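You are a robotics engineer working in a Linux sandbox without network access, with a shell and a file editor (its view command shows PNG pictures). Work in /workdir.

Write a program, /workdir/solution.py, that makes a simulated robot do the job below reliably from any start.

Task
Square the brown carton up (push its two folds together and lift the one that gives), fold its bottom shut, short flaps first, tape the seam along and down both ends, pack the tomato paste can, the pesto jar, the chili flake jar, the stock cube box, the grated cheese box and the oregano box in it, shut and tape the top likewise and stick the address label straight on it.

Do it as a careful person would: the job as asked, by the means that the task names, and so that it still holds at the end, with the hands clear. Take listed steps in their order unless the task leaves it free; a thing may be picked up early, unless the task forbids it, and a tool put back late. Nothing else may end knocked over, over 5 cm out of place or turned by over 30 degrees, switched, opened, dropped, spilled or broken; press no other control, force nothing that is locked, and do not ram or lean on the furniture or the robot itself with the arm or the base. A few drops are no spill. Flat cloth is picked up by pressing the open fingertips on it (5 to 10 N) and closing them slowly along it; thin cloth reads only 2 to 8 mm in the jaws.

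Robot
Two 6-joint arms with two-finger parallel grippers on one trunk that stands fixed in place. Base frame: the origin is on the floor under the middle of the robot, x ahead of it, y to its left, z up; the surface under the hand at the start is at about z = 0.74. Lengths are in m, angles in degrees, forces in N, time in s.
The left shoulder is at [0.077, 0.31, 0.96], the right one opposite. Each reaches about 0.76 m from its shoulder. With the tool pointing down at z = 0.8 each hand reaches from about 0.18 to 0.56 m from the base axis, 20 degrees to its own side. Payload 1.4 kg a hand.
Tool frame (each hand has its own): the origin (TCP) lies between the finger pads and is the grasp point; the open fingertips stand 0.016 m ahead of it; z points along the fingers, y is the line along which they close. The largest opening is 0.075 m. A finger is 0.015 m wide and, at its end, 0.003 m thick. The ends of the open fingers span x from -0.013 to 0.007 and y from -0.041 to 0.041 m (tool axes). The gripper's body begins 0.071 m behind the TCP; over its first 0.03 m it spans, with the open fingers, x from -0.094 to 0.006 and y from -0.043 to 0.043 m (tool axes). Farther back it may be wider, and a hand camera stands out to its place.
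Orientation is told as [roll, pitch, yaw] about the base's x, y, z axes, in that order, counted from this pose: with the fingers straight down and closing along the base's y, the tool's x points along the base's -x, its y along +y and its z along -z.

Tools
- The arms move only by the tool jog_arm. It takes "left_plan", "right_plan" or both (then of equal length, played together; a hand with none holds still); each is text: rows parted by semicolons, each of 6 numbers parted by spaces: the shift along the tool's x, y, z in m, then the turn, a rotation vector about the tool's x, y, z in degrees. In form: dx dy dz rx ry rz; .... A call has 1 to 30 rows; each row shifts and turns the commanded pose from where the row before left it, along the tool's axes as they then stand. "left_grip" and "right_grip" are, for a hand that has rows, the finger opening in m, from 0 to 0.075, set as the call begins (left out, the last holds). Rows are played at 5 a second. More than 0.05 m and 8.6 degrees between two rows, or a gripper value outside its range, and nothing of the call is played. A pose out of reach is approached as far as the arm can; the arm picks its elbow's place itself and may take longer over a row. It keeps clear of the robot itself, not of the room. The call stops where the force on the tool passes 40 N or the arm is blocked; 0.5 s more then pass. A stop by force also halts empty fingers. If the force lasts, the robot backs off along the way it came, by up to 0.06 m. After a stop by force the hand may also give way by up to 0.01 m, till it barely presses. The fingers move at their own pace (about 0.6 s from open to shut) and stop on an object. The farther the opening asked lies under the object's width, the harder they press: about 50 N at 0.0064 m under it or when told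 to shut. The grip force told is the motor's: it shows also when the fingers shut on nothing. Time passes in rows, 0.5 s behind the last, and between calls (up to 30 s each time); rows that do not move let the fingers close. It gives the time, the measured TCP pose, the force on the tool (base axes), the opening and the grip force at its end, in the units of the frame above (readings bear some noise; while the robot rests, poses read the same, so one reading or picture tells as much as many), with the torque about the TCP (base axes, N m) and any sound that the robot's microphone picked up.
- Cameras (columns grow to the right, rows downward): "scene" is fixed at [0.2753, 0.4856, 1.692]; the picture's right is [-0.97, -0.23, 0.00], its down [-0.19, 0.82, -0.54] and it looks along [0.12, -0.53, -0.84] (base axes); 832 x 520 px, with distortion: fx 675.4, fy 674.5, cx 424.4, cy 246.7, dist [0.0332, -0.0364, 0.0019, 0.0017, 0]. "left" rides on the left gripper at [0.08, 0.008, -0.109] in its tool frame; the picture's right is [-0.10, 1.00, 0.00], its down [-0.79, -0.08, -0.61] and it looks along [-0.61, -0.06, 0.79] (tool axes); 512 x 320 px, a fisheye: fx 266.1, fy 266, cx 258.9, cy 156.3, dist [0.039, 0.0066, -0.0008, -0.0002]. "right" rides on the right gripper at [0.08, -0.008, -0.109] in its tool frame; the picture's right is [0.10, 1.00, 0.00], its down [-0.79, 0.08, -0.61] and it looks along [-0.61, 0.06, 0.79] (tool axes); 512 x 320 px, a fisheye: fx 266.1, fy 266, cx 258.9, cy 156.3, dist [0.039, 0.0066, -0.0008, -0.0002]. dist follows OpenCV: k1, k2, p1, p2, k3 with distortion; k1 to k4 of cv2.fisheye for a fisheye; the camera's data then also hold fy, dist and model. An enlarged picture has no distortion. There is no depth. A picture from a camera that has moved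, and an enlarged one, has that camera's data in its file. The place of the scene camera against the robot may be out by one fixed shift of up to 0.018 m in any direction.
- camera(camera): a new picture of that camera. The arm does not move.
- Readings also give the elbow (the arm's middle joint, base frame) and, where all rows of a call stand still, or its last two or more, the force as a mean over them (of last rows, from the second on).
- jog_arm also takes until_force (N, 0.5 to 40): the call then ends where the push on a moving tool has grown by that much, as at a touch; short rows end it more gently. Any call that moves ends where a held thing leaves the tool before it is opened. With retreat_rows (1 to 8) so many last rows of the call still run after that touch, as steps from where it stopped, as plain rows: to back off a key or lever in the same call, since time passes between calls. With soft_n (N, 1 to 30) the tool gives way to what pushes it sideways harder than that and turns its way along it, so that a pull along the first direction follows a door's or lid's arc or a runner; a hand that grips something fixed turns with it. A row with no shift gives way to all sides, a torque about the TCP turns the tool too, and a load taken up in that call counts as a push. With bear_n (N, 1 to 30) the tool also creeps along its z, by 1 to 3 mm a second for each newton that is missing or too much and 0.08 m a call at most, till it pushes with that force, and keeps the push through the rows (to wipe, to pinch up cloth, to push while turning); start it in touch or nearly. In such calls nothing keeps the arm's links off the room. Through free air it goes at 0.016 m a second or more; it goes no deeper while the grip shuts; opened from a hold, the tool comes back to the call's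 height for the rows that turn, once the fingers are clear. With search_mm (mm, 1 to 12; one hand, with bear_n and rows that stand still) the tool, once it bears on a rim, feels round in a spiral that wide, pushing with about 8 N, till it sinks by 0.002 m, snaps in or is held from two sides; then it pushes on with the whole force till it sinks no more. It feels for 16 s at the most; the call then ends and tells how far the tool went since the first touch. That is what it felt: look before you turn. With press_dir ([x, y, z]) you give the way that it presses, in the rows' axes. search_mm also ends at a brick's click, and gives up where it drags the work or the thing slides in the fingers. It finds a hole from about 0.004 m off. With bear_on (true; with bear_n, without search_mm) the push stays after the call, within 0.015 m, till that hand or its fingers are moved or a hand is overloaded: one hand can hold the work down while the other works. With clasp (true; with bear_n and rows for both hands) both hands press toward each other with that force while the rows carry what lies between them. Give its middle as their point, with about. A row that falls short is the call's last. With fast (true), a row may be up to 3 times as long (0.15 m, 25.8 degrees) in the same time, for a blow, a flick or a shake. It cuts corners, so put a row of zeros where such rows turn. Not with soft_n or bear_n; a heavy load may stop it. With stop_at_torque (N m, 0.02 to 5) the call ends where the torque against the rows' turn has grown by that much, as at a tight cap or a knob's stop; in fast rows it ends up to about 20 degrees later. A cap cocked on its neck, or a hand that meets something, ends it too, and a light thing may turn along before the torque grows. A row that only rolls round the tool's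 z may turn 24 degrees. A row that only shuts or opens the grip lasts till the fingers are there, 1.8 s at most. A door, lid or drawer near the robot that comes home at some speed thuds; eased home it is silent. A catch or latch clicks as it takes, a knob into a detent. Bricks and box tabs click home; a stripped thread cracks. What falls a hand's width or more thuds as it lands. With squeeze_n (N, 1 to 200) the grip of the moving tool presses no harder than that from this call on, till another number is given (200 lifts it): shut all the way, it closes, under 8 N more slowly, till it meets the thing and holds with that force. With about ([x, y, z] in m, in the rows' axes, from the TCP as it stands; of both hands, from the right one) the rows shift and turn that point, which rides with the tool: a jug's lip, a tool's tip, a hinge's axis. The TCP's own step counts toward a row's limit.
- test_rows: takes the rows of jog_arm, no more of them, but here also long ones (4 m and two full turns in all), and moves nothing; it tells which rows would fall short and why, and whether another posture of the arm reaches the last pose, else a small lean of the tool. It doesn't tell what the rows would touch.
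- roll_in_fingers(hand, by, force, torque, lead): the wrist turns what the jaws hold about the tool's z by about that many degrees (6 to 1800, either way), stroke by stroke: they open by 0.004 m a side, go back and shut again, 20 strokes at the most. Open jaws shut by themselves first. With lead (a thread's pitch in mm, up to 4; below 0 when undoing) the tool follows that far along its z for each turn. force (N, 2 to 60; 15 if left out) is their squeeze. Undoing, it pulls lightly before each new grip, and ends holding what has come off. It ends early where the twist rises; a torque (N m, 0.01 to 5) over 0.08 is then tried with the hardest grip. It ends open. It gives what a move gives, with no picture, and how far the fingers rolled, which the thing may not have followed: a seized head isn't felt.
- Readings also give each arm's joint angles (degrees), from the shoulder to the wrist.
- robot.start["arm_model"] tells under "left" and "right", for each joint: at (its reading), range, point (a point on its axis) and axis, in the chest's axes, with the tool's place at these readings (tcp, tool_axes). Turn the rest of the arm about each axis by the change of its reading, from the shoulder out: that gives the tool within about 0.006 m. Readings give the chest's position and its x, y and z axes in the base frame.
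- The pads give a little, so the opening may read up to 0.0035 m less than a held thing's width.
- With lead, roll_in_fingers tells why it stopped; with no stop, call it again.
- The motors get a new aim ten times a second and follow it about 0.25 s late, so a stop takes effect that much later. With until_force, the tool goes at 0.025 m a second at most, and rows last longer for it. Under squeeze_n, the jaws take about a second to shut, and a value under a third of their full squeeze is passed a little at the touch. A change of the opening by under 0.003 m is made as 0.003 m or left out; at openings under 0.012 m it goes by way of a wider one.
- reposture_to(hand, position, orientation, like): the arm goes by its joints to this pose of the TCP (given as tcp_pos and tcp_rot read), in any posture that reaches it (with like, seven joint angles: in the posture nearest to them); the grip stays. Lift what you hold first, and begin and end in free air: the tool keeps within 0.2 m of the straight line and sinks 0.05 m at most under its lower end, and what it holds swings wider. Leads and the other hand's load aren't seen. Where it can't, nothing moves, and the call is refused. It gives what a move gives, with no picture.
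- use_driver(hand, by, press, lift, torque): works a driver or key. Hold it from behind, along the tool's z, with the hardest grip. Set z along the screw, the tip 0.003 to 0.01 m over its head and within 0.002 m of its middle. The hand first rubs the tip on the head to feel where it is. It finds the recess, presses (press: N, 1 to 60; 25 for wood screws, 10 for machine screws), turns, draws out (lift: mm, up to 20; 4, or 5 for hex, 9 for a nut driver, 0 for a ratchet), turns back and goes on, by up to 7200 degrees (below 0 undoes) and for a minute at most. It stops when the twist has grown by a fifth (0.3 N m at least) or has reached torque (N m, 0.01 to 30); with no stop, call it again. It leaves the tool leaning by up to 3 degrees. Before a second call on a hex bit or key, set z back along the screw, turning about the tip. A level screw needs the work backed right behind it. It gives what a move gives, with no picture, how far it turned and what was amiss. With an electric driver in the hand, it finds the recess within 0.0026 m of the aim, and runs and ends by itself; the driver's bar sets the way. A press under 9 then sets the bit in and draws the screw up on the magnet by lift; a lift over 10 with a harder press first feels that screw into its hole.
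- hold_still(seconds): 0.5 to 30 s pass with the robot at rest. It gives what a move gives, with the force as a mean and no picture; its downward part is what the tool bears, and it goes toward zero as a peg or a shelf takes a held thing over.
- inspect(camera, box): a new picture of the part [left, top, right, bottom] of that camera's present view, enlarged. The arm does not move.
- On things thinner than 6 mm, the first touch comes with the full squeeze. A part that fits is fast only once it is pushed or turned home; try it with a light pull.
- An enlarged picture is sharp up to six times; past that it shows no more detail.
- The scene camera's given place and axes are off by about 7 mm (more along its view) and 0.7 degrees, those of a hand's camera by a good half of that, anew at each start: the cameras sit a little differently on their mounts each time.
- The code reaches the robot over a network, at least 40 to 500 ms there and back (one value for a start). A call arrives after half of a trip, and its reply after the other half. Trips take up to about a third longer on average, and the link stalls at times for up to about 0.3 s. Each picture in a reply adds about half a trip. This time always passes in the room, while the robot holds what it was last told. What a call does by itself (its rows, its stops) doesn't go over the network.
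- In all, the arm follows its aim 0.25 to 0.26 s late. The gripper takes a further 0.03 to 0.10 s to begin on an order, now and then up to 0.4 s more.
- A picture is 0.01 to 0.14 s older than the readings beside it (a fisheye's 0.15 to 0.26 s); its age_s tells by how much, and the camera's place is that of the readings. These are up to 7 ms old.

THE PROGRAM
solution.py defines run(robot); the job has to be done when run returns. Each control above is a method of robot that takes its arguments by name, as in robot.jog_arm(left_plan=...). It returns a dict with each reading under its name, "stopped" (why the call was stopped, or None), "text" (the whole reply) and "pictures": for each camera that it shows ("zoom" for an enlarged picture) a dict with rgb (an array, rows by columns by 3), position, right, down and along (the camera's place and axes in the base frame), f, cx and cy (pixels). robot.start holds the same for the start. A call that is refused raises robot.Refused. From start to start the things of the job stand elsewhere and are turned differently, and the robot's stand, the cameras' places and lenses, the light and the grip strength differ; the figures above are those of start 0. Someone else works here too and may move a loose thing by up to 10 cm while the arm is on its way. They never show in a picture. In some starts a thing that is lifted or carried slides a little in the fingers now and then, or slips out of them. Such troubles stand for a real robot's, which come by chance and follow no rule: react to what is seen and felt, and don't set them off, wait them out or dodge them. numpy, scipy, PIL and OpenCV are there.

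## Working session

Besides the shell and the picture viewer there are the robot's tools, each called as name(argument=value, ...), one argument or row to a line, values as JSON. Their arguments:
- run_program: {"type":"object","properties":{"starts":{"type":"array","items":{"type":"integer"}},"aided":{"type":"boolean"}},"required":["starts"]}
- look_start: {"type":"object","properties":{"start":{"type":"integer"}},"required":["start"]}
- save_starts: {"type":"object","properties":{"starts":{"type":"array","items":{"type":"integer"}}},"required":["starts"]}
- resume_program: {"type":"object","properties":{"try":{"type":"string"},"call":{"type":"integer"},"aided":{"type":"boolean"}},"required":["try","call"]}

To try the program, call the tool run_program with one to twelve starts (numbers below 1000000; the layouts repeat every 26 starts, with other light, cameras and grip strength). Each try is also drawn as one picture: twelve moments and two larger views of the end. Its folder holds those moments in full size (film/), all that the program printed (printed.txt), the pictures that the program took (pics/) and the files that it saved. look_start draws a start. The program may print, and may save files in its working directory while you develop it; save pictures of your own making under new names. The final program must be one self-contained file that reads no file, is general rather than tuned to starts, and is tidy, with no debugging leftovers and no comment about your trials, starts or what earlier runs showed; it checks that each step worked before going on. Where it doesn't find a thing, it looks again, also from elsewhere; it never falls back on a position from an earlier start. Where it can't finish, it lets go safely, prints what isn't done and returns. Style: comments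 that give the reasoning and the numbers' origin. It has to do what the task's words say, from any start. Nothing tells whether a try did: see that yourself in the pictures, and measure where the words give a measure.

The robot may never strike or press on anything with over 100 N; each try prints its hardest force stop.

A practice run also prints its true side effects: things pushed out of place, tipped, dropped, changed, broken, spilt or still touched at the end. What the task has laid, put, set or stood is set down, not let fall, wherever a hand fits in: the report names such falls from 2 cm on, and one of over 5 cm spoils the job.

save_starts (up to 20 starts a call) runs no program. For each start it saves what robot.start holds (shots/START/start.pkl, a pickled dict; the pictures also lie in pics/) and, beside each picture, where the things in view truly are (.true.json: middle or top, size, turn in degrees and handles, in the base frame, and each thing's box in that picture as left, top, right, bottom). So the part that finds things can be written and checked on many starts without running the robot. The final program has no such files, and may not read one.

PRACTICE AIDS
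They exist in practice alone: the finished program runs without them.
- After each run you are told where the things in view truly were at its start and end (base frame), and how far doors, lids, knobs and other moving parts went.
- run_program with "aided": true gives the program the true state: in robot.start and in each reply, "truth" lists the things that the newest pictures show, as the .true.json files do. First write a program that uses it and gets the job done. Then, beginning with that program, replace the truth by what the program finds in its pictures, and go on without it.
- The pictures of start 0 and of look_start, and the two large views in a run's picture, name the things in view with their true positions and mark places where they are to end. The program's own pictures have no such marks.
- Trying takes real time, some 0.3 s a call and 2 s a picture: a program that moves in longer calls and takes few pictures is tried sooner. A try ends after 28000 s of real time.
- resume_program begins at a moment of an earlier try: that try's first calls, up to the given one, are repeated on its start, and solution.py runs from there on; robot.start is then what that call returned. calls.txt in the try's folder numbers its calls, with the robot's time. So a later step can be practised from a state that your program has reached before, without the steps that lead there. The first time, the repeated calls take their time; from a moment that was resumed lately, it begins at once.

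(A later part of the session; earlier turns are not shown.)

```bash
cd /workdir && cat exp/t2.py && cat exp/dev2.py && cat sm.sh && cat src/main.py
```

```text
@guarded
def run(robot): go_on(robot)


# ---------------- dev helpers ----------------
import pickle, builtins, time, sys, json, traceback
np.set_printoptions(precision=3,suppress=True,linewidth=200)
def print(*a,**k):
    with open('out.txt','a') as f: builtins.print(*a,file=f,**k)
def mm(v,k=1000): return ','.join('%d'%round(x*k) for x in v)
_call=Bot.call
def _logged(self,name,**k):
    r=_call(self,name,**k); self.n=getattr(self,'n',0)+1
    if not hasattr(self,'truth'): self.truth={t['name']:t for t in self.robot.start.get('truth',[])}
    if 'truth' in r: self.now={t['name']:t for t in r['truth']}; self.truth.update(self.now)
    for a in r:
        if 'reach' in a or 'short' in a: print('   !',self.n,a,r[a])
        elif ('sound' in a or 'heard' in a) and 'rip' not in str(r[a]): print('<%d %s>'%(self.n,str(r[a])[:24]),end='')
    if r.get('stopped'): print('   STOP',self.n,r['stopped'][:70]); self.stop={a:b for a,b in r.items() if a!='pictures'}
    return r
Bot.call=_logged
def true_state(job,near):
    """True carton (aided runs) as a Carton, tilt off that rest, from the newest truth."""
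    T=getattr(job.bot,'now',{}); sh=near.shear; flaps=dict(near.flaps); names=[]
    if 'brown carton back wall' in T: sh=180-T['brown carton back wall']['now']
    for n in ('left wall','right wall'):
        if 'brown carton '+n in T: sh=T['brown carton '+n]['now']
    for w in WALLS:
        names.append('brown carton'+('' if w=='front' else ' %s wall'%w))
        for e,n in ((-1,'bottom'),(1,'top')):
            names.append('brown carton %s %s flap'%(w,n))
            if names[-1] in T and 'now' in T[names[-1]]: flaps[w,e]=T[names[-1]]['now']
    if sum(n in T for n in names)<3: return None
    def res(x):
        P=carton_panels(near.T@small_pose(x*[1,1,1,100,100,100]),sh,flaps)
        return np.concatenate([p[0][:3,3]-T[n]['centre'] for n,p in zip(names,P) if n in T]+[x*1e-3])
    F=near.T@small_pose(least_squares(res,np.zeros(6)).x*[1,1,1,100,100,100])
    C=Carton((*F[:2,3],math.degrees(math.atan2(-F[0,0],F[1,0]))),near.turns,sh,flaps)
    return C,np.linalg.norm(rotvec(F[:3,:3]@C.T[:3,:3].T))
def state(C): return 'k%d %s,%.0f sh%.0f '%(C.turns,mm(C.place[:2]),C.place[2],C.shear)+'/'.join(','.join('%.0f'%C.angle(w,e) for w in WALLS) for e in (BOTTOM,TOP))
def off(C,t):
    if not t: return ''
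    d=np.abs(np.r_[(C.place-t[0].place)*(170,170,.5),(C.shear-t[0].shear)/4,[(C.angle(*f)-t[0].angle(*f))/9 for f in FLAPS],t[1]/3])
    return '| TRUE '+state(t[0])+' t%.0f'%t[1] if d.max()>1 else ''
def exerted(arm,at=None):
    at=arm.goal.at if at is None else at
    J=jacobian(arm.hand,arm.q,apply(forward(arm.hand,arm.q),at))[:3]; w=vec(.1,.1,.1,1,1,1)
    tau=STIFFNESS*np.radians(arm.aim-arm.q)
    if arm.weight: tau=tau-arm.weight[0]*jacobian(arm.hand,arm.q,apply(forward(arm.hand,arm.q),arm.weight[1]))[2]
    return np.linalg.lstsq(J.T*w[:,None],tau*w,rcond=None)[0]
VERBOSE=set()
def short(a):
    if isinstance(a,float): return '%.3g'%a
    if isinstance(a,dict): return '{'+' '.join(short(v) for v in a.values())+'}'
    if isinstance(a,(list,tuple,np.ndarray)): return '('+','.join(short(v) for v in a)+')'
    return str(a)
def keep_views(job,views,tag):
    pickle.dump(([{a:b for a,b in v.__dict__.items() if a not in('smooth','screens')} for v in views],getattr(job.bot,'now',None)),open('views_%04d_%s.pkl'%(job.bot.n,tag),'wb'))
def trace(what,job,*a):
    if what=='glance': print('[glance %s %d d%s]'%(a[0][:5],100*a[1],mm(a[2][:2])),end=''); return
    n=job.n if what=='steer' else job.bot.n
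    if what=='steer' and 'steer' in VERBOSE: print(' '.join(mm(job.arms[h].miss(k))+'F'+mm(exerted(job.arms[h]),1) for h,k in zip(*a)),end=' | ')
    if what=='note': print(n,*map(short,a))
    if what=='found':
        name,score,T=a; t=job.bot.truth.get({'label':'address label','gun board':'packing board'}.get(name,name))
        print('[%s %d%s]'%(name.split()[0],100*score,' e'+mm(T[:2,3]-t['centre'][:2]) if t else ''),end='')
    if what=='carton':
        fits,views=a; _,sh,C=fits[0]; keep_views(job,views,'carton'); t=true_state(job,C)
        print(n,'LOOK%d'%(100*sh),mm([f[0] for f in fits],1),state(C),off(C,t))
    if what=='goods' and job.fall is not None: keep_views(job,a[0],'goods'); pickle.dump(a[1:],open('goods_%04d.pkl'%n,'wb')); save(job,'fall')
    if what=='over':
        views,sh,C=a; keep_views(job,views,'over'); pickle.dump((job.carton.place,job.carton.shear,job.carton.flaps),open('over_%04d.pkl'%n,'wb')); print('[over %d d%s]'%(100*sh,mm((C.place-job.carton.place)*(1,1,.001))),end='')
    if what=='spy' and 'spy' in VERBOSE:
        t=true_state(job,job.carton); print(n,'  spy',state(t[0])+' t%.0f'%t[1] if t else '',' '.join(mm(r.miss()) for r in job.arms.values()))
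class _P(pickle.Pickler):
    def persistent_id(self,o): return 'C:'+o.__name__ if isinstance(o,type) and globals().get(o.__name__) is o and o.__module__==Job.__module__ else None
class _U(pickle.Unpickler):
    def persistent_load(self,p): return globals()[p[2:]]
def save(job,name):
    r,rep=job.bot.robot,job.bot.reply; job.bot.robot=None; job.bot.reply={k:v for k,v in rep.items() if k!='pictures'}
    with open('ck_%.2f_%.4f.pkl'%(rep['t'],rep['left_tcp_pos'][0]),'wb') as f: _P(f).dump(job)
    job.bot.robot,job.bot.reply=r,rep; print('== %s: call %d t %.0f cpu %.0f'%(name,job.bot.n,rep['t'],time.process_time()))
def load(robot):
    import glob
    t,x=robot.start['t'],robot.start['left_tcp_pos'][0]
    if t==0: job=Job(robot); job.stage=0
    else:
        def d(f): a=f.split('ck_')[1][:-4].split('_'); return abs(float(a[0])-t)+300*abs(float(a[1])-x)
        f=min(sorted(glob.glob('/workdir/runs/*/ck_*.*_*.pkl'))[::-1],key=d); print('resume',f[14:],'%.2f'%d(f))
        job=_U(open(f,'rb')).load(); job.bot.robot=robot; job.bot.n0=job.bot.n; job.bot.__dict__.setdefault('rips',0); job.__dict__.setdefault('doubted',{}); job.__dict__.setdefault('setbacks',[]); job.__dict__.setdefault('taken',None); job.__dict__.setdefault('fall',None); job.packed={n:(F if isinstance(F,tuple) else (F,half_of(n))) for n,F in job.packed.items()}
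    JOB[0]=job
    return job
def guarded(f):
    def run(robot):
        try: f(robot)
        except Exception as e: print('FAILED',repr(e)[:200],' < '.join('%s:%d'%(f.name,f.lineno) for f in traceback.extract_tb(e.__traceback__)[::-1][:7]))
    return run
def split_calls(when,rows=2,spy=True):
    """From now on, calls for which when(n) holds are sent a few rows at a time, with the readings printed."""
    play=Bot.play
    def parts(self,aims,grips=None,**o):
        if not when(self): return play(self,aims,grips,**o)
        for i in range(0,max(map(len,aims.values())),rows):
            play(self,{h:q[i:i+rows] for h,q in aims.items()},grips,**o)
            s=' '.join('%s %s F%s R%s'%(h[0],mm(apply(self.arms[h].tool(),self.arms[h].goal.at)),mm(exerted(self.arms[h]),1),mm(self.reply[h+'_wrist_force'],1)) for h in aims)
            t=spy and true_state(JOB[0],JOB[0].carton)
            print('   ',i,s,state(t[0])[:22]+' t%.0f'%t[1] if t else '')
    Bot.play=parts
JOB=[None]
def go_on(robot,last=99):
    job=load(robot); S=stages(job)
    while job.stage<=min(last,len(S)-1):
        name,done,attempt=S[job.stage]; was=job.bot.__dict__.get('n')
        CHANCE.bit_generator.state=np.random.default_rng(0).bit_generator.state
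        if not accomplish(job,done,attempt): print('GAVE UP',name); return job
        job.stage+=1
        if job.bot.n!=was: save(job,'%d %s'%(job.stage-1,name))
    job.park(*HANDS); print('END'); return job
_play0=Bot.play
def _play1(self,aims,grips=None,**o):
    was={h:self.arms[h].aim for h in aims}
    try: return _play0(self,aims,grips,**o)
    except Trouble as t:
        if not hasattr(self,'stop'): raise
        import re
        m=re.search(r'row (\d+)',str(t)); i=int(m.group(1)) if m else 1
        for h,q in aims.items():
            q=[was[h]]+q
            print('    ',h[0],len(q)-1,'rows; aims',*[mm(a,1) for a in q[max(i-2,0):i+1]],'read',mm(self.stop[h+'_joint angles'],1),'tcp',mm(self.stop[h+'_tcp_pos']),'F',mm(self.stop[h+'_wrist_force'],1),'from',mm(q[0],1))
        raise
Bot.play=_play1
def load_from(robot,run,stage):
    """A stage's checkpoint, with the arms as they stand now."""
    import glob
    job=next(j for j in (_U(open(f,'rb')).load() for f in glob.glob('/workdir/runs/%s/ck_*.pkl'%run)) if j.stage==stage)
    job.bot.robot=robot; job.__dict__.setdefault('doubted',{}); job.__dict__.setdefault('setbacks',[]); JOB[0]=job
    job.bot.call('hold_still',seconds=0.5); job.bot.regain(*HANDS)
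    return job
_travel0=Bot.travel
def _centres(bot): return {n:np.array(t['centre']) for n,t in getattr(bot,'now',{}).items() if 'centre' in t and 'flap' not in n}
def _travel1(self,goals,*a,**k):
    if getattr(self,'inside',0): return _travel0(self,goals,*a,**k)
    was,n0=_centres(self),self.__dict__.get('n'); self.inside=1
    try: return _travel0(self,goals,*a,**k)
    finally:
        self.inside=0; now=_centres(self); held=any(r.load is not None for r in self.arms.values())
        d=[(np.linalg.norm(now[n]-was[n]),n) for n in was if n in now and ('carton' in n or not held)]
        if d and max(d)[0]>0.006: print('   BUMP',n0,max(d)[1][-16:],'%d'%(1000*max(d)[0]),'<'.join(f.name for f in traceback.extract_stack()[-2:-6:-1]))
Bot.travel=_travel1
#!/bin/bash
for d in runs/$1_start*; do f=$d/out.txt; [ -f $f ] || f=$d/printed.txt; echo "== ${d##*start}: $(tail -1 $f | cut -c1-100) | $(grep -h 'tape end' $f | sed 's/.*tape end//' | tr -d '\n')"; grep -h "Backing off\|FAILED\|Looking again" $f | sed 's/.*Backing off: //; s/stopped in row //; s/; the comm.*//; s/ (the readings.*//' | cut -c1-90; done


def stages(job):
    """The job in order: each step's name, a check whether it is done, and a try at it.

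    The places named (x, y, phi) are the middles of the regions in which the arms reach all that the step needs.
    """
    def rests(turns):
        return lambda: job.carton.turns == turns

    def folded(walls, end, angle):
        return lambda: min(job.carton.angle(wall, end) for wall in walls) > angle

    def lane(x):
        return [(x, job.carton.place[1], 0)]

    def by_the_goods():
        return [(job.table_edge + 0.06, 0.05, 0)]

    return [
        ('find the things', lambda: 'clutter' not in job.things, lambda: survey(job)),
        ('open the carton', lambda: job.carton.shear > 45, lambda: job.do(opening, lane(0.5))),
        ('stand it bottom up', rests(1), lambda: turn_on(job, [(0.42, -0.06, 0)])),
        ('square it', lambda: abs(job.carton.shear - 90) < 7, lambda: job.do(twist_square, [(0.42, -0.06, 0)])),
        # The short flaps have to spring back to about level, or the long ones would jam on them.
        ('fold the short bottom flaps', folded(SHORT, BOTTOM, 78), lambda: job.do(fold, [(0.42, -0.06, 0)], SHORT, BOTTOM, 147)),
        ('fold the long bottom flaps', folded(LONG, BOTTOM, 42), lambda: job.do(fold, [(0.45, -0.11, 36)], LONG, BOTTOM, 90)),
        ('tape the bottom', lambda: is_sealed(job, BOTTOM), lambda: seal(job, BOTTOM, [(0.47, -0.12, 30), (0.46, -0.11, 10), (0.48, -0.07, 38)])),
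        ('lay it on its back', rests(2), lambda: turn_on(job, lane(0.52))),
        ('stand it on its bottom', rests(3), lambda: turn_on(job, by_the_goods())),
        *(('pack the ' + name, lambda name=name: name in job.packed, lambda: pack(job, by_the_goods())) for name in GOODS),
        ('fold the short top flaps', folded(SHORT, TOP, 55), lambda: job.do(fold, [(0.42, -0.06, 22)], SHORT, TOP, 107)),
        ('fold the long top flaps', folded(LONG, TOP, 42), lambda: job.do(close_top, [(0.44, -0.06, 26)])),
        ('tape the top', lambda: is_sealed(job, TOP), lambda: seal(job, TOP, [(0.5, -0.135, 8), (0.535, -0.08, 18)])),
        ('put the tape gun back', lambda: job.gun_home is None, lambda: return_gun(job)),
        ('stick the label on', lambda: job.label_skew is not None, lambda: label_carton(job, [(0.48, -0.1, 0)]))]


def empty_hands(job):
    """Put what a hand still carries back where it was taken."""
    if job.arms[LEFT].weight:
        name, T = job.taken
        put(job, name, job.things[name], T)
    if job.arms[RIGHT].weight:
        lay_gun_back(job)


def tried(job, action):
    """The action's result, or None after a mishap.  A ValueError comes from a fit that had nothing to go on."""
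    try:
        return bool(action())
    except (Trouble, job.bot.robot.Refused, ValueError) as trouble:
        print('Backing off:', trouble)
        if isinstance(trouble, ValueError): print('FAILED', traceback.format_exc()[-400:])  #D
        return None


def accomplish(job, done, attempt):
    """Try a step till it is seen to be done; after a mishap get clear and see how the carton stands."""
    def one_try():
        if outcome is None:
            job.withdraw()
            if 'clutter' not in job.things:
                job.look_at_carton()
        empty_hands(job)
        if done():
            return True
        attempt()
        empty_hands(job)
        return done()

    outcome, job.setbacks = False, []
    for _ in range(7):
        outcome = tried(job, one_try)
        if outcome:
            return True
        if job.carton:
            job.setbacks.append(job.carton.place)
    return False


def run(robot):
    job = Job(robot)
    todo = stages(job)
    while todo and accomplish(job, *todo[0][1:]):
        del todo[0]
    if todo:
        tried(job, job.withdraw)
        tried(job, lambda: empty_hands(job))
    tried(job, lambda: job.park(*HANDS))
    if todo:
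        print('Not done:', ', '.join(name for name, _, _ in todo))
    else:
        print('All done; the label lies %.0f degrees off straight.' % job.label_skew)
```

run_program(
  starts=[219,220,221,222,223,224,225,234,237,239],
)

```text
start 219: the program ran to its end; ended at 1403 s after 792 calls; force stops 0; side effects: none; picture: runs/132_start219/film.png
truly, at the start (base frame, m): brown carton middle [0.457, -0.085, 0.742], turned -96.0 degrees; tomato paste can middle [0.416, 0.256, 0.78], turned -90.0 degrees; brown carton inside top [0.413, -0.08, 0.828], turned -96.0 degrees; pesto jar middle [0.513, 0.265, 0.782], turned -85.0 degrees; chili flake jar middle [0.611, 0.273, 0.784], turned -80.0 degrees; stock cube box middle [0.425, 0.156, 0.764], turned -86.0 degrees; grated cheese box middle [0.522, 0.165, 0.778], turned -81.0 degrees; oregano box middle [0.62, 0.174, 0.774], turned -87.0 degrees; address label middle [0.625, -0.458, 0.815], turned -74.0 degrees; brown carton front bottom flap middle [0.364, -0.074, 0.742], turned to 0.0 degrees (shut 90.0, open 0.0); brown carton left bottom flap middle [0.371, -0.04, 0.749], turned to 0.0 degrees (shut 90.0, open 0.0); brown carton back bottom flap middle [0.345, -0.243, 0.752], turned to 0.0 degrees (shut 90.0, open 0.0); brown carton right bottom flap middle [0.345, -0.279, 0.745], turned to -0.0 degrees (shut 90.0, open 0.0); brown carton left wall middle [0.461, -0.05, 0.749], turned to 2.0 degrees (shut 90.0, open 0.0); brown carton back wall middle [0.438, -0.254, 0.752], turned to 178.0 degrees (shut 90.0, open 0.0); brown carton right wall middle [0.434, -0.289, 0.745], turned to 2.0 degrees (shut 90.0, open 0.0)
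truly, at the end (base frame, m): brown carton middle [0.609, -0.063, 0.792], turned -75.0 degrees; address label middle [0.484, -0.097, 0.845], turned 16.0 degrees; red tape gun middle [0.42, -0.572, 0.778], turned 85.0 degrees; packing board middle [0.42, -0.568, 0.744], turned -95.0 degrees; brown carton right top flap middle [0.545, -0.165, 0.839], turned to 89.8 degrees (shut 90.0, open 0.0); brown carton back top flap middle [0.485, -0.103, 0.843], turned to 90.0 degrees (shut 90.0, open 0.0); brown carton right wall middle [0.557, -0.207, 0.792], turned to 87.7 degrees (shut 90.0, open 0.0); brown carton back wall middle [0.443, -0.114, 0.792], turned to 92.3 degrees (shut 90.0, open 0.0); goods board middle [0.518, 0.215, 0.744], turned -85.0 degrees
truly, parts that move: brown carton front bottom flap turns from 90 (shut) to 0 (open) degrees: 0 at the start, 0 to 90.3 on the way, 90 at the end; brown carton left bottom flap turns from 90 (shut) to 0 (open) degrees: 0 at the start, -0.8 to 149.2 on the way, 89.7 at the end; brown carton back bottom flap turns from 90 (shut) to 0 (open) degrees: 0 at the start, 0 to 90.3 on the way, 90 at the end; brown carton right bottom flap turns from 90 (shut) to 0 (open) degrees: -0 at the start, -0 to 149.1 on the way, 89.7 at the end; brown carton left wall turns from 90 (shut) to 0 (open) degrees: 2 at the start, 2 to 135 on the way, 87.7 at the end; brown carton back wall turns from 90 (shut) to 0 (open) degrees: 178 at the start, 45 to 178 on the way, 92.3 at the end; brown carton right wall turns from 90 (shut) to 0 (open) degrees: 2 at the start, 2 to 135 on the way, 87.7 at the end; brown carton right top flap turns from 90 (shut) to 0 (open) degrees: -0 at the start, -0.5 to 107.1 on the way, 89.8 at the end

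start 220: the program ran to its end; ended at 817 s after 375 calls; force stops 5, the hardest at 44 N; side effects: none; picture: runs/132_start220/film.png
truly, at the start (base frame, m): brown carton middle [0.463, 0.029, 0.742], turned -65.0 degrees; tomato paste can middle [0.363, 0.37, 0.78], turned -94.0 degrees; brown carton inside top [0.422, 0.011, 0.828], turned -65.0 degrees; pesto jar middle [0.461, 0.372, 0.782], turned -89.0 degrees; chili flake jar middle [0.559, 0.374, 0.784], turned -84.0 degrees; stock cube box middle [0.364, 0.27, 0.764], turned -90.0 degrees; grated cheese box middle [0.462, 0.272, 0.778], turned -85.0 degrees; oregano box middle [0.56, 0.274, 0.774], turned -91.0 degrees; address label middle [0.554, -0.37, 0.815], turned -80.0 degrees; brown carton left bottom flap middle [0.366, 0.024, 0.749], turned to 0.0 degrees (shut 90.0, open 0.0); brown carton front bottom flap middle [0.377, -0.01, 0.742], turned to 0.0 degrees (shut 90.0, open 0.0); goods board middle [0.461, 0.322, 0.744], turned -89.0 degrees; brown carton back bottom flap middle [0.448, -0.164, 0.752], turned to 0.0 degrees (shut 90.0, open 0.0); brown carton left wall middle [0.448, 0.061, 0.749], turned to 2.0 degrees (shut 90.0, open 0.0); brown carton left top flap middle [0.53, 0.099, 0.749], turned to 0.0 degrees (shut 90.0, open 0.0); brown carton back wall middle [0.534, -0.125, 0.752], turned to 178.0 degrees (shut 90.0, open 0.0)
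truly, at the end (base frame, m): brown carton middle [0.369, -0.181, 0.876], turned -57.0 degrees; tomato paste can middle [0.363, 0.37, 0.78], turned -94.0 degrees; brown carton inside top [0.442, -0.134, 0.921], turned -57.0 degrees; pesto jar middle [0.461, 0.372, 0.782], turned -89.0 degrees; chili flake jar middle [0.559, 0.374, 0.784], turned -84.0 degrees; stock cube box middle [0.364, 0.27, 0.764], turned -90.0 degrees; grated cheese box middle [0.462, 0.272, 0.778], turned -85.0 degrees; oregano box middle [0.56, 0.274, 0.774], turned -91.0 degrees; address label middle [0.554, -0.37, 0.815], turned -80.0 degrees; red tape gun middle [0.484, -0.424, 0.778], turned 137.0 degrees; brown carton left bottom flap middle [0.4, -0.071, 0.923], turned to 89.7 degrees (shut 90.0, open 0.0); brown carton left wall middle [0.379, -0.034, 0.876], turned to 87.7 degrees (shut 90.0, open 0.0); packing board middle [0.398, -0.465, 0.744], turned -94.0 degrees; brown carton right wall middle [0.51, -0.24, 0.876], turned to 87.7 degrees (shut 90.0, open 0.0); brown carton back bottom flap middle [0.492, -0.11, 0.956], turned to 48.1 degrees (shut 90.0, open 0.0); brown carton right bottom flap middle [0.488, -0.203, 0.924], turned to 88.8 degrees (shut 90.0, open 0.0)
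truly, parts that move: brown carton left bottom flap turns from 90 (shut) to 0 (open) degrees: 0 at the start, 0 to 148.7 on the way, 89.7 at the end; brown carton front bottom flap turns from 90 (shut) to 0 (open) degrees: 0 at the start, -1.7 to 90.3 on the way, 53.1 at the end; brown carton back bottom flap turns from 90 (shut) to 0 (open) degrees: 0 at the start, -1.5 to 90.3 on the way, 48.1 at the end; brown carton left wall turns from 90 (shut) to 0 (open) degrees: 2 at the start, 2 to 135 on the way, 87.7 at the end; brown carton left top flap turns from 90 (shut) to 0 (open) degrees: 0 at the start, 0 to 0 on the way, -0 at the end; brown carton back wall turns from 90 (shut) to 0 (open) degrees: 178 at the start, 45 to 178 on the way, 92.3 at the end; brown carton right bottom flap turns from 90 (shut) to 0 (open) degrees: -0 at the start, -0.8 to 144.9 on the way, 88.8 at the end; brown carton front top flap turns from 90 (shut) to 0 (open) degrees: 0 at the start, 0 to 0.5 on the way, 0.2 at the end

start 221: the program ran to its end; ended at 1453 s after 747 calls; force stops 0; side effects: none; picture: runs/132_start221/film.png
truly, at the start (base frame, m): brown carton middle [0.42, -0.121, 0.742], turned -55.0 degrees; tomato paste can middle [0.548, 0.121, 0.78], turned 84.0 degrees; brown carton inside top [0.384, -0.146, 0.828], turned -55.0 degrees; pesto jar middle [0.45, 0.122, 0.782], turned 89.0 degrees; chili flake jar middle [0.352, 0.124, 0.784], turned 94.0 degrees; stock cube box middle [0.55, 0.22, 0.764], turned 88.0 degrees; grated cheese box middle [0.452, 0.222, 0.778], turned 93.0 degrees; oregano box middle [0.354, 0.224, 0.774], turned 87.0 degrees; address label middle [0.525, -0.476, 0.815], turned -115.0 degrees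; brown carton left bottom flap middle [0.326, -0.144, 0.749], turned to 0.0 degrees (shut 90.0, open 0.0); brown carton front bottom flap middle [0.343, -0.175, 0.742], turned to 0.0 degrees (shut 90.0, open 0.0); brown carton left wall middle [0.4, -0.092, 0.749], turned to 2.0 degrees (shut 90.0, open 0.0); brown carton back bottom flap middle [0.441, -0.314, 0.752], turned to 0.0 degrees (shut 90.0, open 0.0); brown carton left top flap middle [0.473, -0.04, 0.749], turned to 0.0 degrees (shut 90.0, open 0.0); brown carton front top flap middle [0.497, -0.067, 0.742], turned to 0.0 degrees (shut 90.0, open 0.0); brown carton back wall middle [0.518, -0.259, 0.752], turned to 178.0 degrees (shut 90.0, open 0.0)
truly, at the end (base frame, m): brown carton middle [0.581, -0.107, 0.792], turned -86.0 degrees; address label middle [0.453, -0.117, 0.846], turned 1.0 degrees; red tape gun middle [0.368, -0.59, 0.778], turned 86.0 degrees; packing board middle [0.364, -0.581, 0.744], turned -93.0 degrees; brown carton right top flap middle [0.498, -0.195, 0.839], turned to 89.8 degrees (shut 90.0, open 0.0); brown carton right wall middle [0.502, -0.238, 0.792], turned to 87.8 degrees (shut 90.0, open 0.0); label feeder middle [0.548, -0.487, 0.777], turned -115.0 degrees; brown carton back top flap middle [0.451, -0.122, 0.843], turned to 90.0 degrees (shut 90.0, open 0.0); brown carton back wall middle [0.408, -0.125, 0.792], turned to 92.2 degrees (shut 90.0, open 0.0); goods board middle [0.451, 0.172, 0.744], turned 89.0 degrees; blue t-shirt middle [0.647, 0.404, 0.782], its own corners (two of the hem, then the upper outer ends) [[0.759, 0.408, 0.743], [0.645, 0.405, 0.741], [0.744, 0.483, 0.741], [0.723, 0.345, 0.741]], the middle of its top edge [0.524, 0.437, 0.743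], 12% lying open; brown carton front top flap middle [0.538, -0.11, 0.843], turned to 90.1 degrees (shut 90.0, open 0.0)
truly, parts that move: brown carton left bottom flap turns from 90 (shut) to 0 (open) degrees: 0 at the start, -0.4 to 148.7 on the way, 89.7 at the end; brown carton front bottom flap turns from 90 (shut) to 0 (open) degrees: 0 at the start, 0 to 90.3 on the way, 90 at the end; brown carton left wall turns from 90 (shut) to 0 (open) degrees: 2 at the start, 2 to 98.3 on the way, 87.8 at the end; brown carton back bottom flap turns from 90 (shut) to 0 (open) degrees: 0 at the start, 0 to 90.3 on the way, 90 at the end; brown carton left top flap turns from 90 (shut) to 0 (open) degrees: 0 at the start, 0 to 106.6 on the way, 89.8 at the end; brown carton front top flap turns from 90 (shut) to 0 (open) degrees: 0 at the start, 0 to 90.3 on the way, 90.1 at the end; brown carton back wall turns from 90 (shut) to 0 (open) degrees: 178 at the start, 45 to 178 on the way, 92.2 at the end; brown carton right bottom flap turns from 90 (shut) to 0 (open) degrees: -0 at the start, -0 to 144.5 on the way, 89.7 at the end

start 222: the program ran to its end; ended at 1364 s after 724 calls; force stops 0; side effects: none; picture: runs/132_start222/film.png
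truly, at the start (base frame, m): brown carton middle [0.362, -0.038, 0.742], turned -88.0 degrees; tomato paste can middle [0.56, 0.158, 0.78], turned 78.0 degrees; brown carton inside top [0.317, -0.039, 0.828], turned -88.0 degrees; pesto jar middle [0.462, 0.171, 0.782], turned 83.0 degrees; chili flake jar middle [0.365, 0.183, 0.784], turned 88.0 degrees; stock cube box middle [0.573, 0.257, 0.764], turned 82.0 degrees; grated cheese box middle [0.475, 0.27, 0.778], turned 87.0 degrees; oregano box middle [0.378, 0.282, 0.774], turned 81.0 degrees; address label middle [0.529, -0.476, 0.815], turned -64.0 degrees; brown carton front bottom flap middle [0.268, -0.041, 0.742], turned to 0.0 degrees (shut 90.0, open 0.0); brown carton left bottom flap middle [0.271, -0.006, 0.749], turned to 0.0 degrees (shut 90.0, open 0.0); brown carton back bottom flap middle [0.275, -0.211, 0.752], turned to 0.0 degrees (shut 90.0, open 0.0); brown carton left wall middle [0.361, -0.002, 0.749], turned to 2.0 degrees (shut 90.0, open 0.0); brown carton back wall middle [0.369, -0.207, 0.752], turned to 178.0 degrees (shut 90.0, open 0.0); brown carton right bottom flap middle [0.28, -0.246, 0.745], turned to -0.0 degrees (shut 90.0, open 0.0); brown carton right wall middle [0.37, -0.243, 0.745], turned to 2.0 degrees (shut 90.0, open 0.0)
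truly, at the end (base frame, m): brown carton middle [0.612, -0.065, 0.792], turned -74.0 degrees; address label middle [0.485, -0.098, 0.845], turned 17.0 degrees; red tape gun middle [0.325, -0.557, 0.778], turned 80.0 degrees; packing board middle [0.327, -0.553, 0.744], turned -101.0 degrees; label feeder middle [0.553, -0.465, 0.777], turned -64.0 degrees; blue t-shirt middle [0.594, 0.452, 0.775], its own corners (two of the hem, then the upper outer ends) [[0.712, 0.463, 0.742], [0.597, 0.455, 0.741], [0.682, 0.566, 0.745], [0.68, 0.396, 0.741]], the middle of its top edge [0.474, 0.493, 0.744], 13% lying open; goods board middle [0.469, 0.22, 0.744], turned 83.0 degrees; brown carton right top flap middle [0.551, -0.162, 0.839], turned to 89.8 degrees (shut 90.0, open 0.0); brown carton back top flap middle [0.485, -0.097, 0.843], turned to 90.1 degrees (shut 90.0, open 0.0); brown carton right wall middle [0.562, -0.204, 0.792], turned to 91.4 degrees (shut 90.0, open 0.0); brown carton back wall middle [0.444, -0.109, 0.792], turned to 88.6 degrees (shut 90.0, open 0.0)
truly, parts that move: brown carton front bottom flap turns from 90 (shut) to 0 (open) degrees: 0 at the start, 0 to 90.3 on the way, 90 at the end; brown carton left bottom flap turns from 90 (shut) to 0 (open) degrees: 0 at the start, -0.9 to 148.4 on the way, 89.7 at the end; brown carton back bottom flap turns from 90 (shut) to 0 (open) degrees: 0 at the start, 0 to 90.3 on the way, 90 at the end; brown carton left wall turns from 90 (shut) to 0 (open) degrees: 2 at the start, 2 to 135 on the way, 91.4 at the end; brown carton back wall turns from 90 (shut) to 0 (open) degrees: 178 at the start, 45 to 178 on the way, 88.6 at the end; brown carton right bottom flap turns from 90 (shut) to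 0 (open) degrees: -0 at the start, -0.1 to 146.8 on the way, 89.7 at the end; brown carton right wall turns from 90 (shut) to 0 (open) degrees: 2 at the start, 2 to 135 on the way, 91.4 at the end; brown carton front top flap turns from 90 (shut) to 0 (open) degrees: 0 at the start, 0 to 90.3 on the way, 90.1 at the end

start 223: the program ran to its end; ended at 1297 s after 698 calls; force stops 0; side effects: none; picture: runs/132_start223/film.png
truly, at the start (base frame, m): brown carton middle [0.496, 0.046, 0.742], turned -81.0 degrees; tomato paste can middle [0.389, 0.353, 0.78], turned -92.0 degrees; brown carton inside top [0.452, 0.039, 0.828], turned -81.0 degrees; pesto jar middle [0.487, 0.359, 0.782], turned -87.0 degrees; chili flake jar middle [0.585, 0.365, 0.784], turned -82.0 degrees; stock cube box middle [0.395, 0.254, 0.764], turned -88.0 degrees; grated cheese box middle [0.493, 0.259, 0.778], turned -83.0 degrees; oregano box middle [0.591, 0.265, 0.774], turned -89.0 degrees; address label middle [0.617, -0.352, 0.815], turned -86.0 degrees; brown carton front bottom flap middle [0.404, 0.031, 0.742], turned to 0.0 degrees (shut 90.0, open 0.0); brown carton back bottom flap middle [0.431, -0.137, 0.752], turned to 0.0 degrees (shut 90.0, open 0.0); brown carton left bottom flap middle [0.402, 0.066, 0.749], turned to 0.0 degrees (shut 90.0, open 0.0); goods board middle [0.49, 0.309, 0.744], turned -87.0 degrees; brown carton back wall middle [0.523, -0.122, 0.752], turned to 178.0 degrees (shut 90.0, open 0.0); brown carton left wall middle [0.491, 0.08, 0.749], turned to 2.0 degrees (shut 90.0, open 0.0); brown carton left top flap middle [0.58, 0.095, 0.749], turned to 0.0 degrees (shut 90.0, open 0.0)
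truly, at the end (base frame, m): brown carton middle [0.613, -0.067, 0.792], turned -73.0 degrees; address label middle [0.49, -0.099, 0.845], turned 16.0 degrees; red tape gun middle [0.442, -0.451, 0.778], turned 103.0 degrees; packing board middle [0.441, -0.458, 0.744], turned -76.0 degrees; goods board middle [0.49, 0.309, 0.744], turned -87.0 degrees; brown carton right top flap middle [0.552, -0.167, 0.839], turned to 89.8 degrees (shut 90.0, open 0.0); brown carton back top flap middle [0.488, -0.104, 0.843], turned to 90.1 degrees (shut 90.0, open 0.0); brown carton back wall middle [0.446, -0.117, 0.792], turned to 89.9 degrees (shut 90.0, open 0.0); brown carton right wall middle [0.565, -0.209, 0.792], turned to 90.1 degrees (shut 90.0, open 0.0)
truly, parts that move: brown carton front bottom flap turns from 90 (shut) to 0 (open) degrees: 0 at the start, 0 to 90.3 on the way, 90 at the end; brown carton back bottom flap turns from 90 (shut) to 0 (open) degrees: 0 at the start, 0 to 90.3 on the way, 90 at the end; brown carton left bottom flap turns from 90 (shut) to 0 (open) degrees: 0 at the start, -1.5 to 146.3 on the way, 89.7 at the end; brown carton back wall turns from 90 (shut) to 0 (open) degrees: 178 at the start, 45 to 178 on the way, 89.9 at the end; brown carton left wall turns from 90 (shut) to 0 (open) degrees: 2 at the start, 2 to 135 on the way, 90.1 at the end; brown carton left top flap turns from 90 (shut) to 0 (open) degrees: 0 at the start, -1.1 to 106.6 on the way, 89.8 at the end; brown carton right bottom flap turns from 90 (shut) to 0 (open) degrees: -0 at the start, -1.2 to 147.2 on the way, 89.7 at the end; brown carton back top flap turns from 90 (shut) to 0 (open) degrees: 0 at the start, 0 to 90.3 on the way, 90.1 at the end

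start 224: the program ran to its end; ended at 1445 s after 731 calls; force stops 0; side effects: none; picture: runs/132_start224/film.png
truly, at the start (base frame, m): brown carton middle [0.509, -0.037, 0.742], turned -101.0 degrees; tomato paste can middle [0.38, 0.294, 0.78], turned -92.0 degrees; brown carton inside top [0.465, -0.029, 0.828], turned -101.0 degrees; pesto jar middle [0.477, 0.299, 0.782], turned -87.0 degrees; chili flake jar middle [0.575, 0.304, 0.784], turned -82.0 degrees; stock cube box middle [0.385, 0.194, 0.764], turned -88.0 degrees; grated cheese box middle [0.483, 0.199, 0.778], turned -83.0 degrees; oregano box middle [0.58, 0.204, 0.774], turned -89.0 degrees; address label middle [0.635, -0.377, 0.815], turned -104.0 degrees; brown carton back bottom flap middle [0.385, -0.186, 0.752], turned to 0.0 degrees (shut 90.0, open 0.0); brown carton front bottom flap middle [0.417, -0.019, 0.742], turned to 0.0 degrees (shut 90.0, open 0.0); brown carton left bottom flap middle [0.428, 0.014, 0.749], turned to 0.0 degrees (shut 90.0, open 0.0); brown carton right bottom flap middle [0.382, -0.221, 0.745], turned to -0.0 degrees (shut 90.0, open 0.0); brown carton back wall middle [0.477, -0.204, 0.752], turned to 178.0 degrees (shut 90.0, open 0.0); brown carton left wall middle [0.516, -0.002, 0.749], turned to 2.0 degrees (shut 90.0, open 0.0); brown carton back top flap middle [0.57, -0.221, 0.752], turned to 0.0 degrees (shut 90.0, open 0.0)
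truly, at the end (base frame, m): brown carton middle [0.608, -0.062, 0.792], turned -72.0 degrees; address label middle [0.484, -0.098, 0.845], turned 18.0 degrees; red tape gun middle [0.453, -0.522, 0.778], turned 103.0 degrees; packing board middle [0.451, -0.522, 0.744], turned -77.0 degrees; goods board middle [0.48, 0.249, 0.744], turned -87.0 degrees; brown carton right top flap middle [0.549, -0.164, 0.839], turned to 89.8 degrees (shut 90.0, open 0.0); brown carton back top flap middle [0.485, -0.103, 0.843], turned to 90.1 degrees (shut 90.0, open 0.0); brown carton back wall middle [0.443, -0.116, 0.792], turned to 90.6 degrees (shut 90.0, open 0.0); brown carton right wall middle [0.563, -0.205, 0.792], turned to 89.4 degrees (shut 90.0, open 0.0)
truly, parts that move: brown carton back bottom flap turns from 90 (shut) to 0 (open) degrees: 0 at the start, 0 to 90.3 on the way, 90 at the end; brown carton front bottom flap turns from 90 (shut) to 0 (open) degrees: 0 at the start, 0 to 90.3 on the way, 90 at the end; brown carton left bottom flap turns from 90 (shut) to 0 (open) degrees: 0 at the start, -1.7 to 148.6 on the way, 89.7 at the end; brown carton right bottom flap turns from 90 (shut) to 0 (open) degrees: -0 at the start, -0 to 147.5 on the way, 89.7 at the end; brown carton back wall turns from 90 (shut) to 0 (open) degrees: 178 at the start, 45 to 178 on the way, 90.6 at the end; brown carton left wall turns from 90 (shut) to 0 (open) degrees: 2 at the start, 2 to 135 on the way, 89.4 at the end; brown carton back top flap turns from 90 (shut) to 0 (open) degrees: 0 at the start, 0 to 90.3 on the way, 90.1 at the end; brown carton right wall turns from 90 (shut) to 0 (open) degrees: 2 at the start, 2 to 135 on the way, 89.4 at the end

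start 225: the program ran to its end; ended at 1669 s after 761 calls; force stops 0; side effects: none; picture: runs/132_start225/film.png
truly, at the start (base frame, m): brown carton middle [0.493, 0.009, 0.742], turned -82.0 degrees; tomato paste can middle [0.459, 0.319, 0.78], turned -99.0 degrees; brown carton inside top [0.449, 0.003, 0.828], turned -82.0 degrees; pesto jar middle [0.557, 0.311, 0.782], turned -94.0 degrees; chili flake jar middle [0.654, 0.304, 0.784], turned -89.0 degrees; stock cube box middle [0.451, 0.219, 0.764], turned -95.0 degrees; grated cheese box middle [0.549, 0.212, 0.778], turned -90.0 degrees; oregano box middle [0.647, 0.204, 0.774], turned -96.0 degrees; address label middle [0.63, -0.381, 0.815], turned -81.0 degrees; brown carton front bottom flap middle [0.4, -0.004, 0.742], turned to 0.0 degrees (shut 90.0, open 0.0); brown carton left bottom flap middle [0.399, 0.031, 0.749], turned to 0.0 degrees (shut 90.0, open 0.0); brown carton back bottom flap middle [0.423, -0.172, 0.752], turned to 0.0 degrees (shut 90.0, open 0.0); brown carton left wall middle [0.488, 0.044, 0.749], turned to 2.0 degrees (shut 90.0, open 0.0); brown carton back wall middle [0.516, -0.159, 0.752], turned to 178.0 degrees (shut 90.0, open 0.0); brown carton left top flap middle [0.577, 0.056, 0.749], turned to 0.0 degrees (shut 90.0, open 0.0); brown carton front top flap middle [0.586, 0.022, 0.742], turned to 0.0 degrees (shut 90.0, open 0.0)
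truly, at the end (base frame, m): brown carton middle [0.623, -0.064, 0.792], turned -72.0 degrees; address label middle [0.499, -0.097, 0.845], turned 18.0 degrees; red tape gun middle [0.457, -0.491, 0.778], turned 90.0 degrees; packing board middle [0.454, -0.487, 0.744], turned -90.0 degrees; brown carton right top flap middle [0.566, -0.162, 0.839], turned to 89.8 degrees (shut 90.0, open 0.0); goods board middle [0.553, 0.261, 0.744], turned -94.0 degrees; brown carton back top flap middle [0.498, -0.098, 0.843], turned to 90.1 degrees (shut 90.0, open 0.0); brown carton back wall middle [0.456, -0.112, 0.792], turned to 87.9 degrees (shut 90.0, open 0.0); brown carton right wall middle [0.577, -0.204, 0.792], turned to 92.1 degrees (shut 90.0, open 0.0)
truly, parts that move: brown carton front bottom flap turns from 90 (shut) to 0 (open) degrees: 0 at the start, 0 to 90.3 on the way, 90 at the end; brown carton left bottom flap turns from 90 (shut) to 0 (open) degrees: 0 at the start, -1.6 to 149.7 on the way, 89.7 at the end; brown carton back bottom flap turns from 90 (shut) to 0 (open) degrees: 0 at the start, 0 to 90.3 on the way, 90 at the end; brown carton left wall turns from 90 (shut) to 0 (open) degrees: 2 at the start, 2 to 135 on the way, 92.1 at the end; brown carton back wall turns from 90 (shut) to 0 (open) degrees: 178 at the start, 45 to 178 on the way, 87.9 at the end; brown carton left top flap turns from 90 (shut) to 0 (open) degrees: 0 at the start, -0.5 to 106.6 on the way, 89.8 at the end; brown carton front top flap turns from 90 (shut) to 0 (open) degrees: 0 at the start, 0 to 90.3 on the way, 90.1 at the end; brown carton right bottom flap turns from 90 (shut) to 0 (open) degrees: -0 at the start, -0 to 148.4 on the way, 89.7 at the end

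start 234: the program ran to its end; ended at 1363 s after 759 calls; force stops 0; side effects: none; picture: runs/132_start234/film.png
truly, at the start (base frame, m): brown carton middle [0.395, -0.124, 0.742], turned -94.0 degrees; tomato paste can middle [0.365, 0.223, 0.78], turned -102.0 degrees; brown carton inside top [0.35, -0.121, 0.828], turned -94.0 degrees; pesto jar middle [0.462, 0.211, 0.782], turned -97.0 degrees; chili flake jar middle [0.56, 0.2, 0.784], turned -92.0 degrees; stock cube box middle [0.353, 0.123, 0.764], turned -98.0 degrees; grated cheese box middle [0.451, 0.112, 0.778], turned -93.0 degrees; oregano box middle [0.548, 0.1, 0.774], turned -99.0 degrees; address label middle [0.52, -0.493, 0.815], turned -86.0 degrees; brown carton left bottom flap middle [0.307, -0.083, 0.749], turned to 0.0 degrees (shut 90.0, open 0.0); brown carton front bottom flap middle [0.301, -0.118, 0.742], turned to 0.0 degrees (shut 90.0, open 0.0); brown carton left wall middle [0.397, -0.089, 0.749], turned to 2.0 degrees (shut 90.0, open 0.0); brown carton back bottom flap middle [0.291, -0.288, 0.752], turned to 0.0 degrees (shut 90.0, open 0.0); brown carton back wall middle [0.385, -0.293, 0.752], turned to 178.0 degrees (shut 90.0, open 0.0); brown carton left top flap middle [0.487, -0.094, 0.749], turned to 0.0 degrees (shut 90.0, open 0.0); brown carton front top flap middle [0.489, -0.129, 0.742], turned to 0.0 degrees (shut 90.0, open 0.0)
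truly, at the end (base frame, m): brown carton middle [0.575, -0.113, 0.792], turned -86.0 degrees; address label middle [0.444, -0.114, 0.845], turned 4.0 degrees; red tape gun middle [0.377, -0.606, 0.778], turned 90.0 degrees; brown carton right top flap middle [0.493, -0.196, 0.839], turned to 89.8 degrees (shut 90.0, open 0.0); packing board middle [0.378, -0.604, 0.744], turned -90.0 degrees; brown carton right wall middle [0.496, -0.239, 0.792], turned to 90.4 degrees (shut 90.0, open 0.0); label feeder middle [0.546, -0.491, 0.777], turned -86.0 degrees; brown carton back top flap middle [0.444, -0.12, 0.843], turned to 90.1 degrees (shut 90.0, open 0.0); brown carton back wall middle [0.401, -0.123, 0.792], turned to 89.6 degrees (shut 90.0, open 0.0); goods board middle [0.456, 0.162, 0.744], turned -97.0 degrees; brown carton front top flap middle [0.532, -0.116, 0.843], turned to 90.1 degrees (shut 90.0, open 0.0); blue t-shirt middle [0.648, 0.404, 0.784], its own corners (two of the hem, then the upper outer ends) [[0.759, 0.408, 0.743], [0.645, 0.405, 0.741], [0.748, 0.475, 0.741], [0.723, 0.345, 0.741]], the middle of its top edge [0.525, 0.436, 0.743], 12% lying open
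truly, parts that move: brown carton left bottom flap turns from 90 (shut) to 0 (open) degrees: 0 at the start, -2 to 144 on the way, 89.7 at the end; brown carton front bottom flap turns from 90 (shut) to 0 (open) degrees: 0 at the start, -1.7 to 90.3 on the way, 90 at the end; brown carton left wall turns from 90 (shut) to 0 (open) degrees: 2 at the start, 2 to 135.1 on the way, 90.4 at the end; brown carton back bottom flap turns from 90 (shut) to 0 (open) degrees: 0 at the start, -1.3 to 90.3 on the way, 90 at the end; brown carton back wall turns from 90 (shut) to 0 (open) degrees: 178 at the start, 45 to 178 on the way, 89.6 at the end; brown carton left top flap turns from 90 (shut) to 0 (open) degrees: 0 at the start, 0 to 106.6 on the way, 89.8 at the end; brown carton front top flap turns from 90 (shut) to 0 (open) degrees: 0 at the start, 0 to 90.3 on the way, 90.1 at the end; brown carton back top flap turns from 90 (shut) to 0 (open) degrees: 0 at the start, 0 to 90.3 on the way, 90.1 at the end

start 237: the program ran to its end; ended at 1842 s after 848 calls; force stops 0; side effects: none; picture: runs/132_start237/film.png
truly, at the start (base frame, m): brown carton middle [0.511, 0.081, 0.742], turned -99.0 degrees; tomato paste can middle [0.445, 0.433, 0.78], turned -94.0 degrees; brown carton inside top [0.467, 0.088, 0.828], turned -99.0 degrees; pesto jar middle [0.543, 0.435, 0.782], turned -89.0 degrees; chili flake jar middle [0.641, 0.436, 0.784], turned -84.0 degrees; stock cube box middle [0.447, 0.333, 0.764], turned -90.0 degrees; grated cheese box middle [0.545, 0.335, 0.778], turned -85.0 degrees; oregano box middle [0.643, 0.336, 0.774], turned -91.0 degrees; address label middle [0.62, -0.287, 0.815], turned -73.0 degrees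; brown carton back bottom flap middle [0.391, -0.072, 0.752], turned to 0.0 degrees (shut 90.0, open 0.0); brown carton right bottom flap middle [0.389, -0.107, 0.745], turned to -0.0 degrees (shut 90.0, open 0.0); brown carton front bottom flap middle [0.418, 0.096, 0.742], turned to 0.0 degrees (shut 90.0, open 0.0); brown carton left bottom flap middle [0.427, 0.13, 0.749], turned to 0.0 degrees (shut 90.0, open 0.0); brown carton back wall middle [0.484, -0.087, 0.752], turned to 178.0 degrees (shut 90.0, open 0.0); brown carton left wall middle [0.516, 0.115, 0.749], turned to 2.0 degrees (shut 90.0, open 0.0); brown carton back top flap middle [0.576, -0.102, 0.752], turned to 0.0 degrees (shut 90.0, open 0.0)
truly, at the end (base frame, m): brown carton middle [0.555, -0.044, 0.792], turned -78.0 degrees; address label middle [0.428, -0.064, 0.845], turned 11.0 degrees; red tape gun middle [0.452, -0.383, 0.778], turned 80.0 degrees; packing board middle [0.452, -0.383, 0.744], turned -100.0 degrees; goods board middle [0.547, 0.433, 0.744], turned -93.0 degrees; brown carton right top flap middle [0.487, -0.136, 0.839], turned to 89.8 degrees (shut 90.0, open 0.0); brown carton right wall middle [0.494, -0.178, 0.792], turned to 91.9 degrees (shut 90.0, open 0.0); brown carton back top flap middle [0.426, -0.065, 0.843], turned to 90.1 degrees (shut 90.0, open 0.0); brown carton back wall middle [0.383, -0.074, 0.792], turned to 88.1 degrees (shut 90.0, open 0.0)
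truly, parts that move: brown carton back bottom flap turns from 90 (shut) to 0 (open) degrees: 0 at the start, 0 to 90.3 on the way, 90 at the end; brown carton right bottom flap turns from 90 (shut) to 0 (open) degrees: -0 at the start, -1.3 to 146.7 on the way, 89.7 at the end; brown carton front bottom flap turns from 90 (shut) to 0 (open) degrees: 0 at the start, 0 to 90.3 on the way, 90 at the end; brown carton left bottom flap turns from 90 (shut) to 0 (open) degrees: 0 at the start, 0 to 147.3 on the way, 89.7 at the end; brown carton back wall turns from 90 (shut) to 0 (open) degrees: 178 at the start, 45 to 178 on the way, 88.1 at the end; brown carton left wall turns from 90 (shut) to 0 (open) degrees: 2 at the start, 2 to 135 on the way, 91.9 at the end; brown carton back top flap turns from 90 (shut) to 0 (open) degrees: 0 at the start, 0 to 90.3 on the way, 90.1 at the end; brown carton right wall turns from 90 (shut) to 0 (open) degrees: 2 at the start, 2 to 135 on the way, 91.9 at the end

start 239: the program ran to its end; ended at 1462 s after 750 calls; force stops 0; side effects: none; picture: runs/132_start239/film.png
truly, at the start (base frame, m): brown carton middle [0.4, -0.092, 0.742], turned -62.0 degrees; tomato paste can middle [0.358, 0.211, 0.78], turned -83.0 degrees; brown carton inside top [0.361, -0.114, 0.828], turned -62.0 degrees; pesto jar middle [0.454, 0.231, 0.782], turned -78.0 degrees; chili flake jar middle [0.55, 0.251, 0.784], turned -73.0 degrees; stock cube box middle [0.378, 0.113, 0.764], turned -79.0 degrees; grated cheese box middle [0.474, 0.133, 0.778], turned -74.0 degrees; oregano box middle [0.57, 0.153, 0.774], turned -80.0 degrees; address label middle [0.512, -0.505, 0.815], turned -97.0 degrees; brown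 carton left bottom flap middle [0.304, -0.104, 0.749], turned to 0.0 degrees (shut 90.0, open 0.0); brown carton front bottom flap middle [0.317, -0.137, 0.742], turned to 0.0 degrees (shut 90.0, open 0.0); brown carton left wall middle [0.383, -0.061, 0.749], turned to 2.0 degrees (shut 90.0, open 0.0); brown carton back bottom flap middle [0.398, -0.286, 0.752], turned to 0.0 degrees (shut 90.0, open 0.0); brown carton back wall middle [0.481, -0.242, 0.752], turned to 178.0 degrees (shut 90.0, open 0.0); brown carton left top flap middle [0.462, -0.018, 0.749], turned to 0.0 degrees (shut 90.0, open 0.0); brown carton front top flap middle [0.482, -0.047, 0.742], turned to 0.0 degrees (shut 90.0, open 0.0)
truly, at the end (base frame, m): brown carton middle [0.582, -0.113, 0.792], turned -88.0 degrees; address label middle [0.452, -0.116, 0.845], turned 2.0 degrees; red tape gun middle [0.354, -0.63, 0.778], turned 89.0 degrees; brown carton right top flap middle [0.496, -0.197, 0.839], turned to 89.8 degrees (shut 90.0, open 0.0); brown carton right wall middle [0.499, -0.241, 0.792], turned to 87.8 degrees (shut 90.0, open 0.0); packing board middle [0.354, -0.628, 0.744], turned -92.0 degrees; label feeder middle [0.537, -0.509, 0.777], turned -97.0 degrees; brown carton back top flap middle [0.452, -0.123, 0.843], turned to 90.1 degrees (shut 90.0, open 0.0); brown carton back wall middle [0.409, -0.124, 0.792], turned to 92.2 degrees (shut 90.0, open 0.0); goods board middle [0.464, 0.182, 0.744], turned -78.0 degrees; blue t-shirt middle [0.647, 0.405, 0.784], its own corners (two of the hem, then the upper outer ends) [[0.759, 0.408, 0.743], [0.645, 0.405, 0.741], [0.747, 0.476, 0.741], [0.723, 0.345, 0.741]], the middle of its top edge [0.524, 0.436, 0.743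], 12% lying open; brown carton front top flap middle [0.539, -0.114, 0.843], turned to 90.1 degrees (shut 90.0, open 0.0)
truly, parts that move: brown carton left bottom flap turns from 90 (shut) to 0 (open) degrees: 0 at the start, -0.9 to 145.2 on the way, 89.7 at the end; brown carton front bottom flap turns from 90 (shut) to 0 (open) degrees: 0 at the start, 0 to 90.3 on the way, 90 at the end; brown carton left wall turns from 90 (shut) to 0 (open) degrees: 2 at the start, 2 to 135 on the way, 87.8 at the end; brown carton back bottom flap turns from 90 (shut) to 0 (open) degrees: 0 at the start, 0 to 90.3 on the way, 90 at the end; brown carton back wall turns from 90 (shut) to 0 (open) degrees: 178 at the start, 45 to 178 on the way, 92.2 at the end; brown carton left top flap turns from 90 (shut) to 0 (open) degrees: 0 at the start, -0.2 to 106.6 on the way, 89.8 at the end; brown carton front top flap turns from 90 (shut) to 0 (open) degrees: 0 at the start, 0 to 90.3 on the way, 90.1 at the end; brown carton right bottom flap turns from 90 (shut) to 0 (open) degrees: -0 at the start, -0 to 146.9 on the way, 89.7 at the end
```

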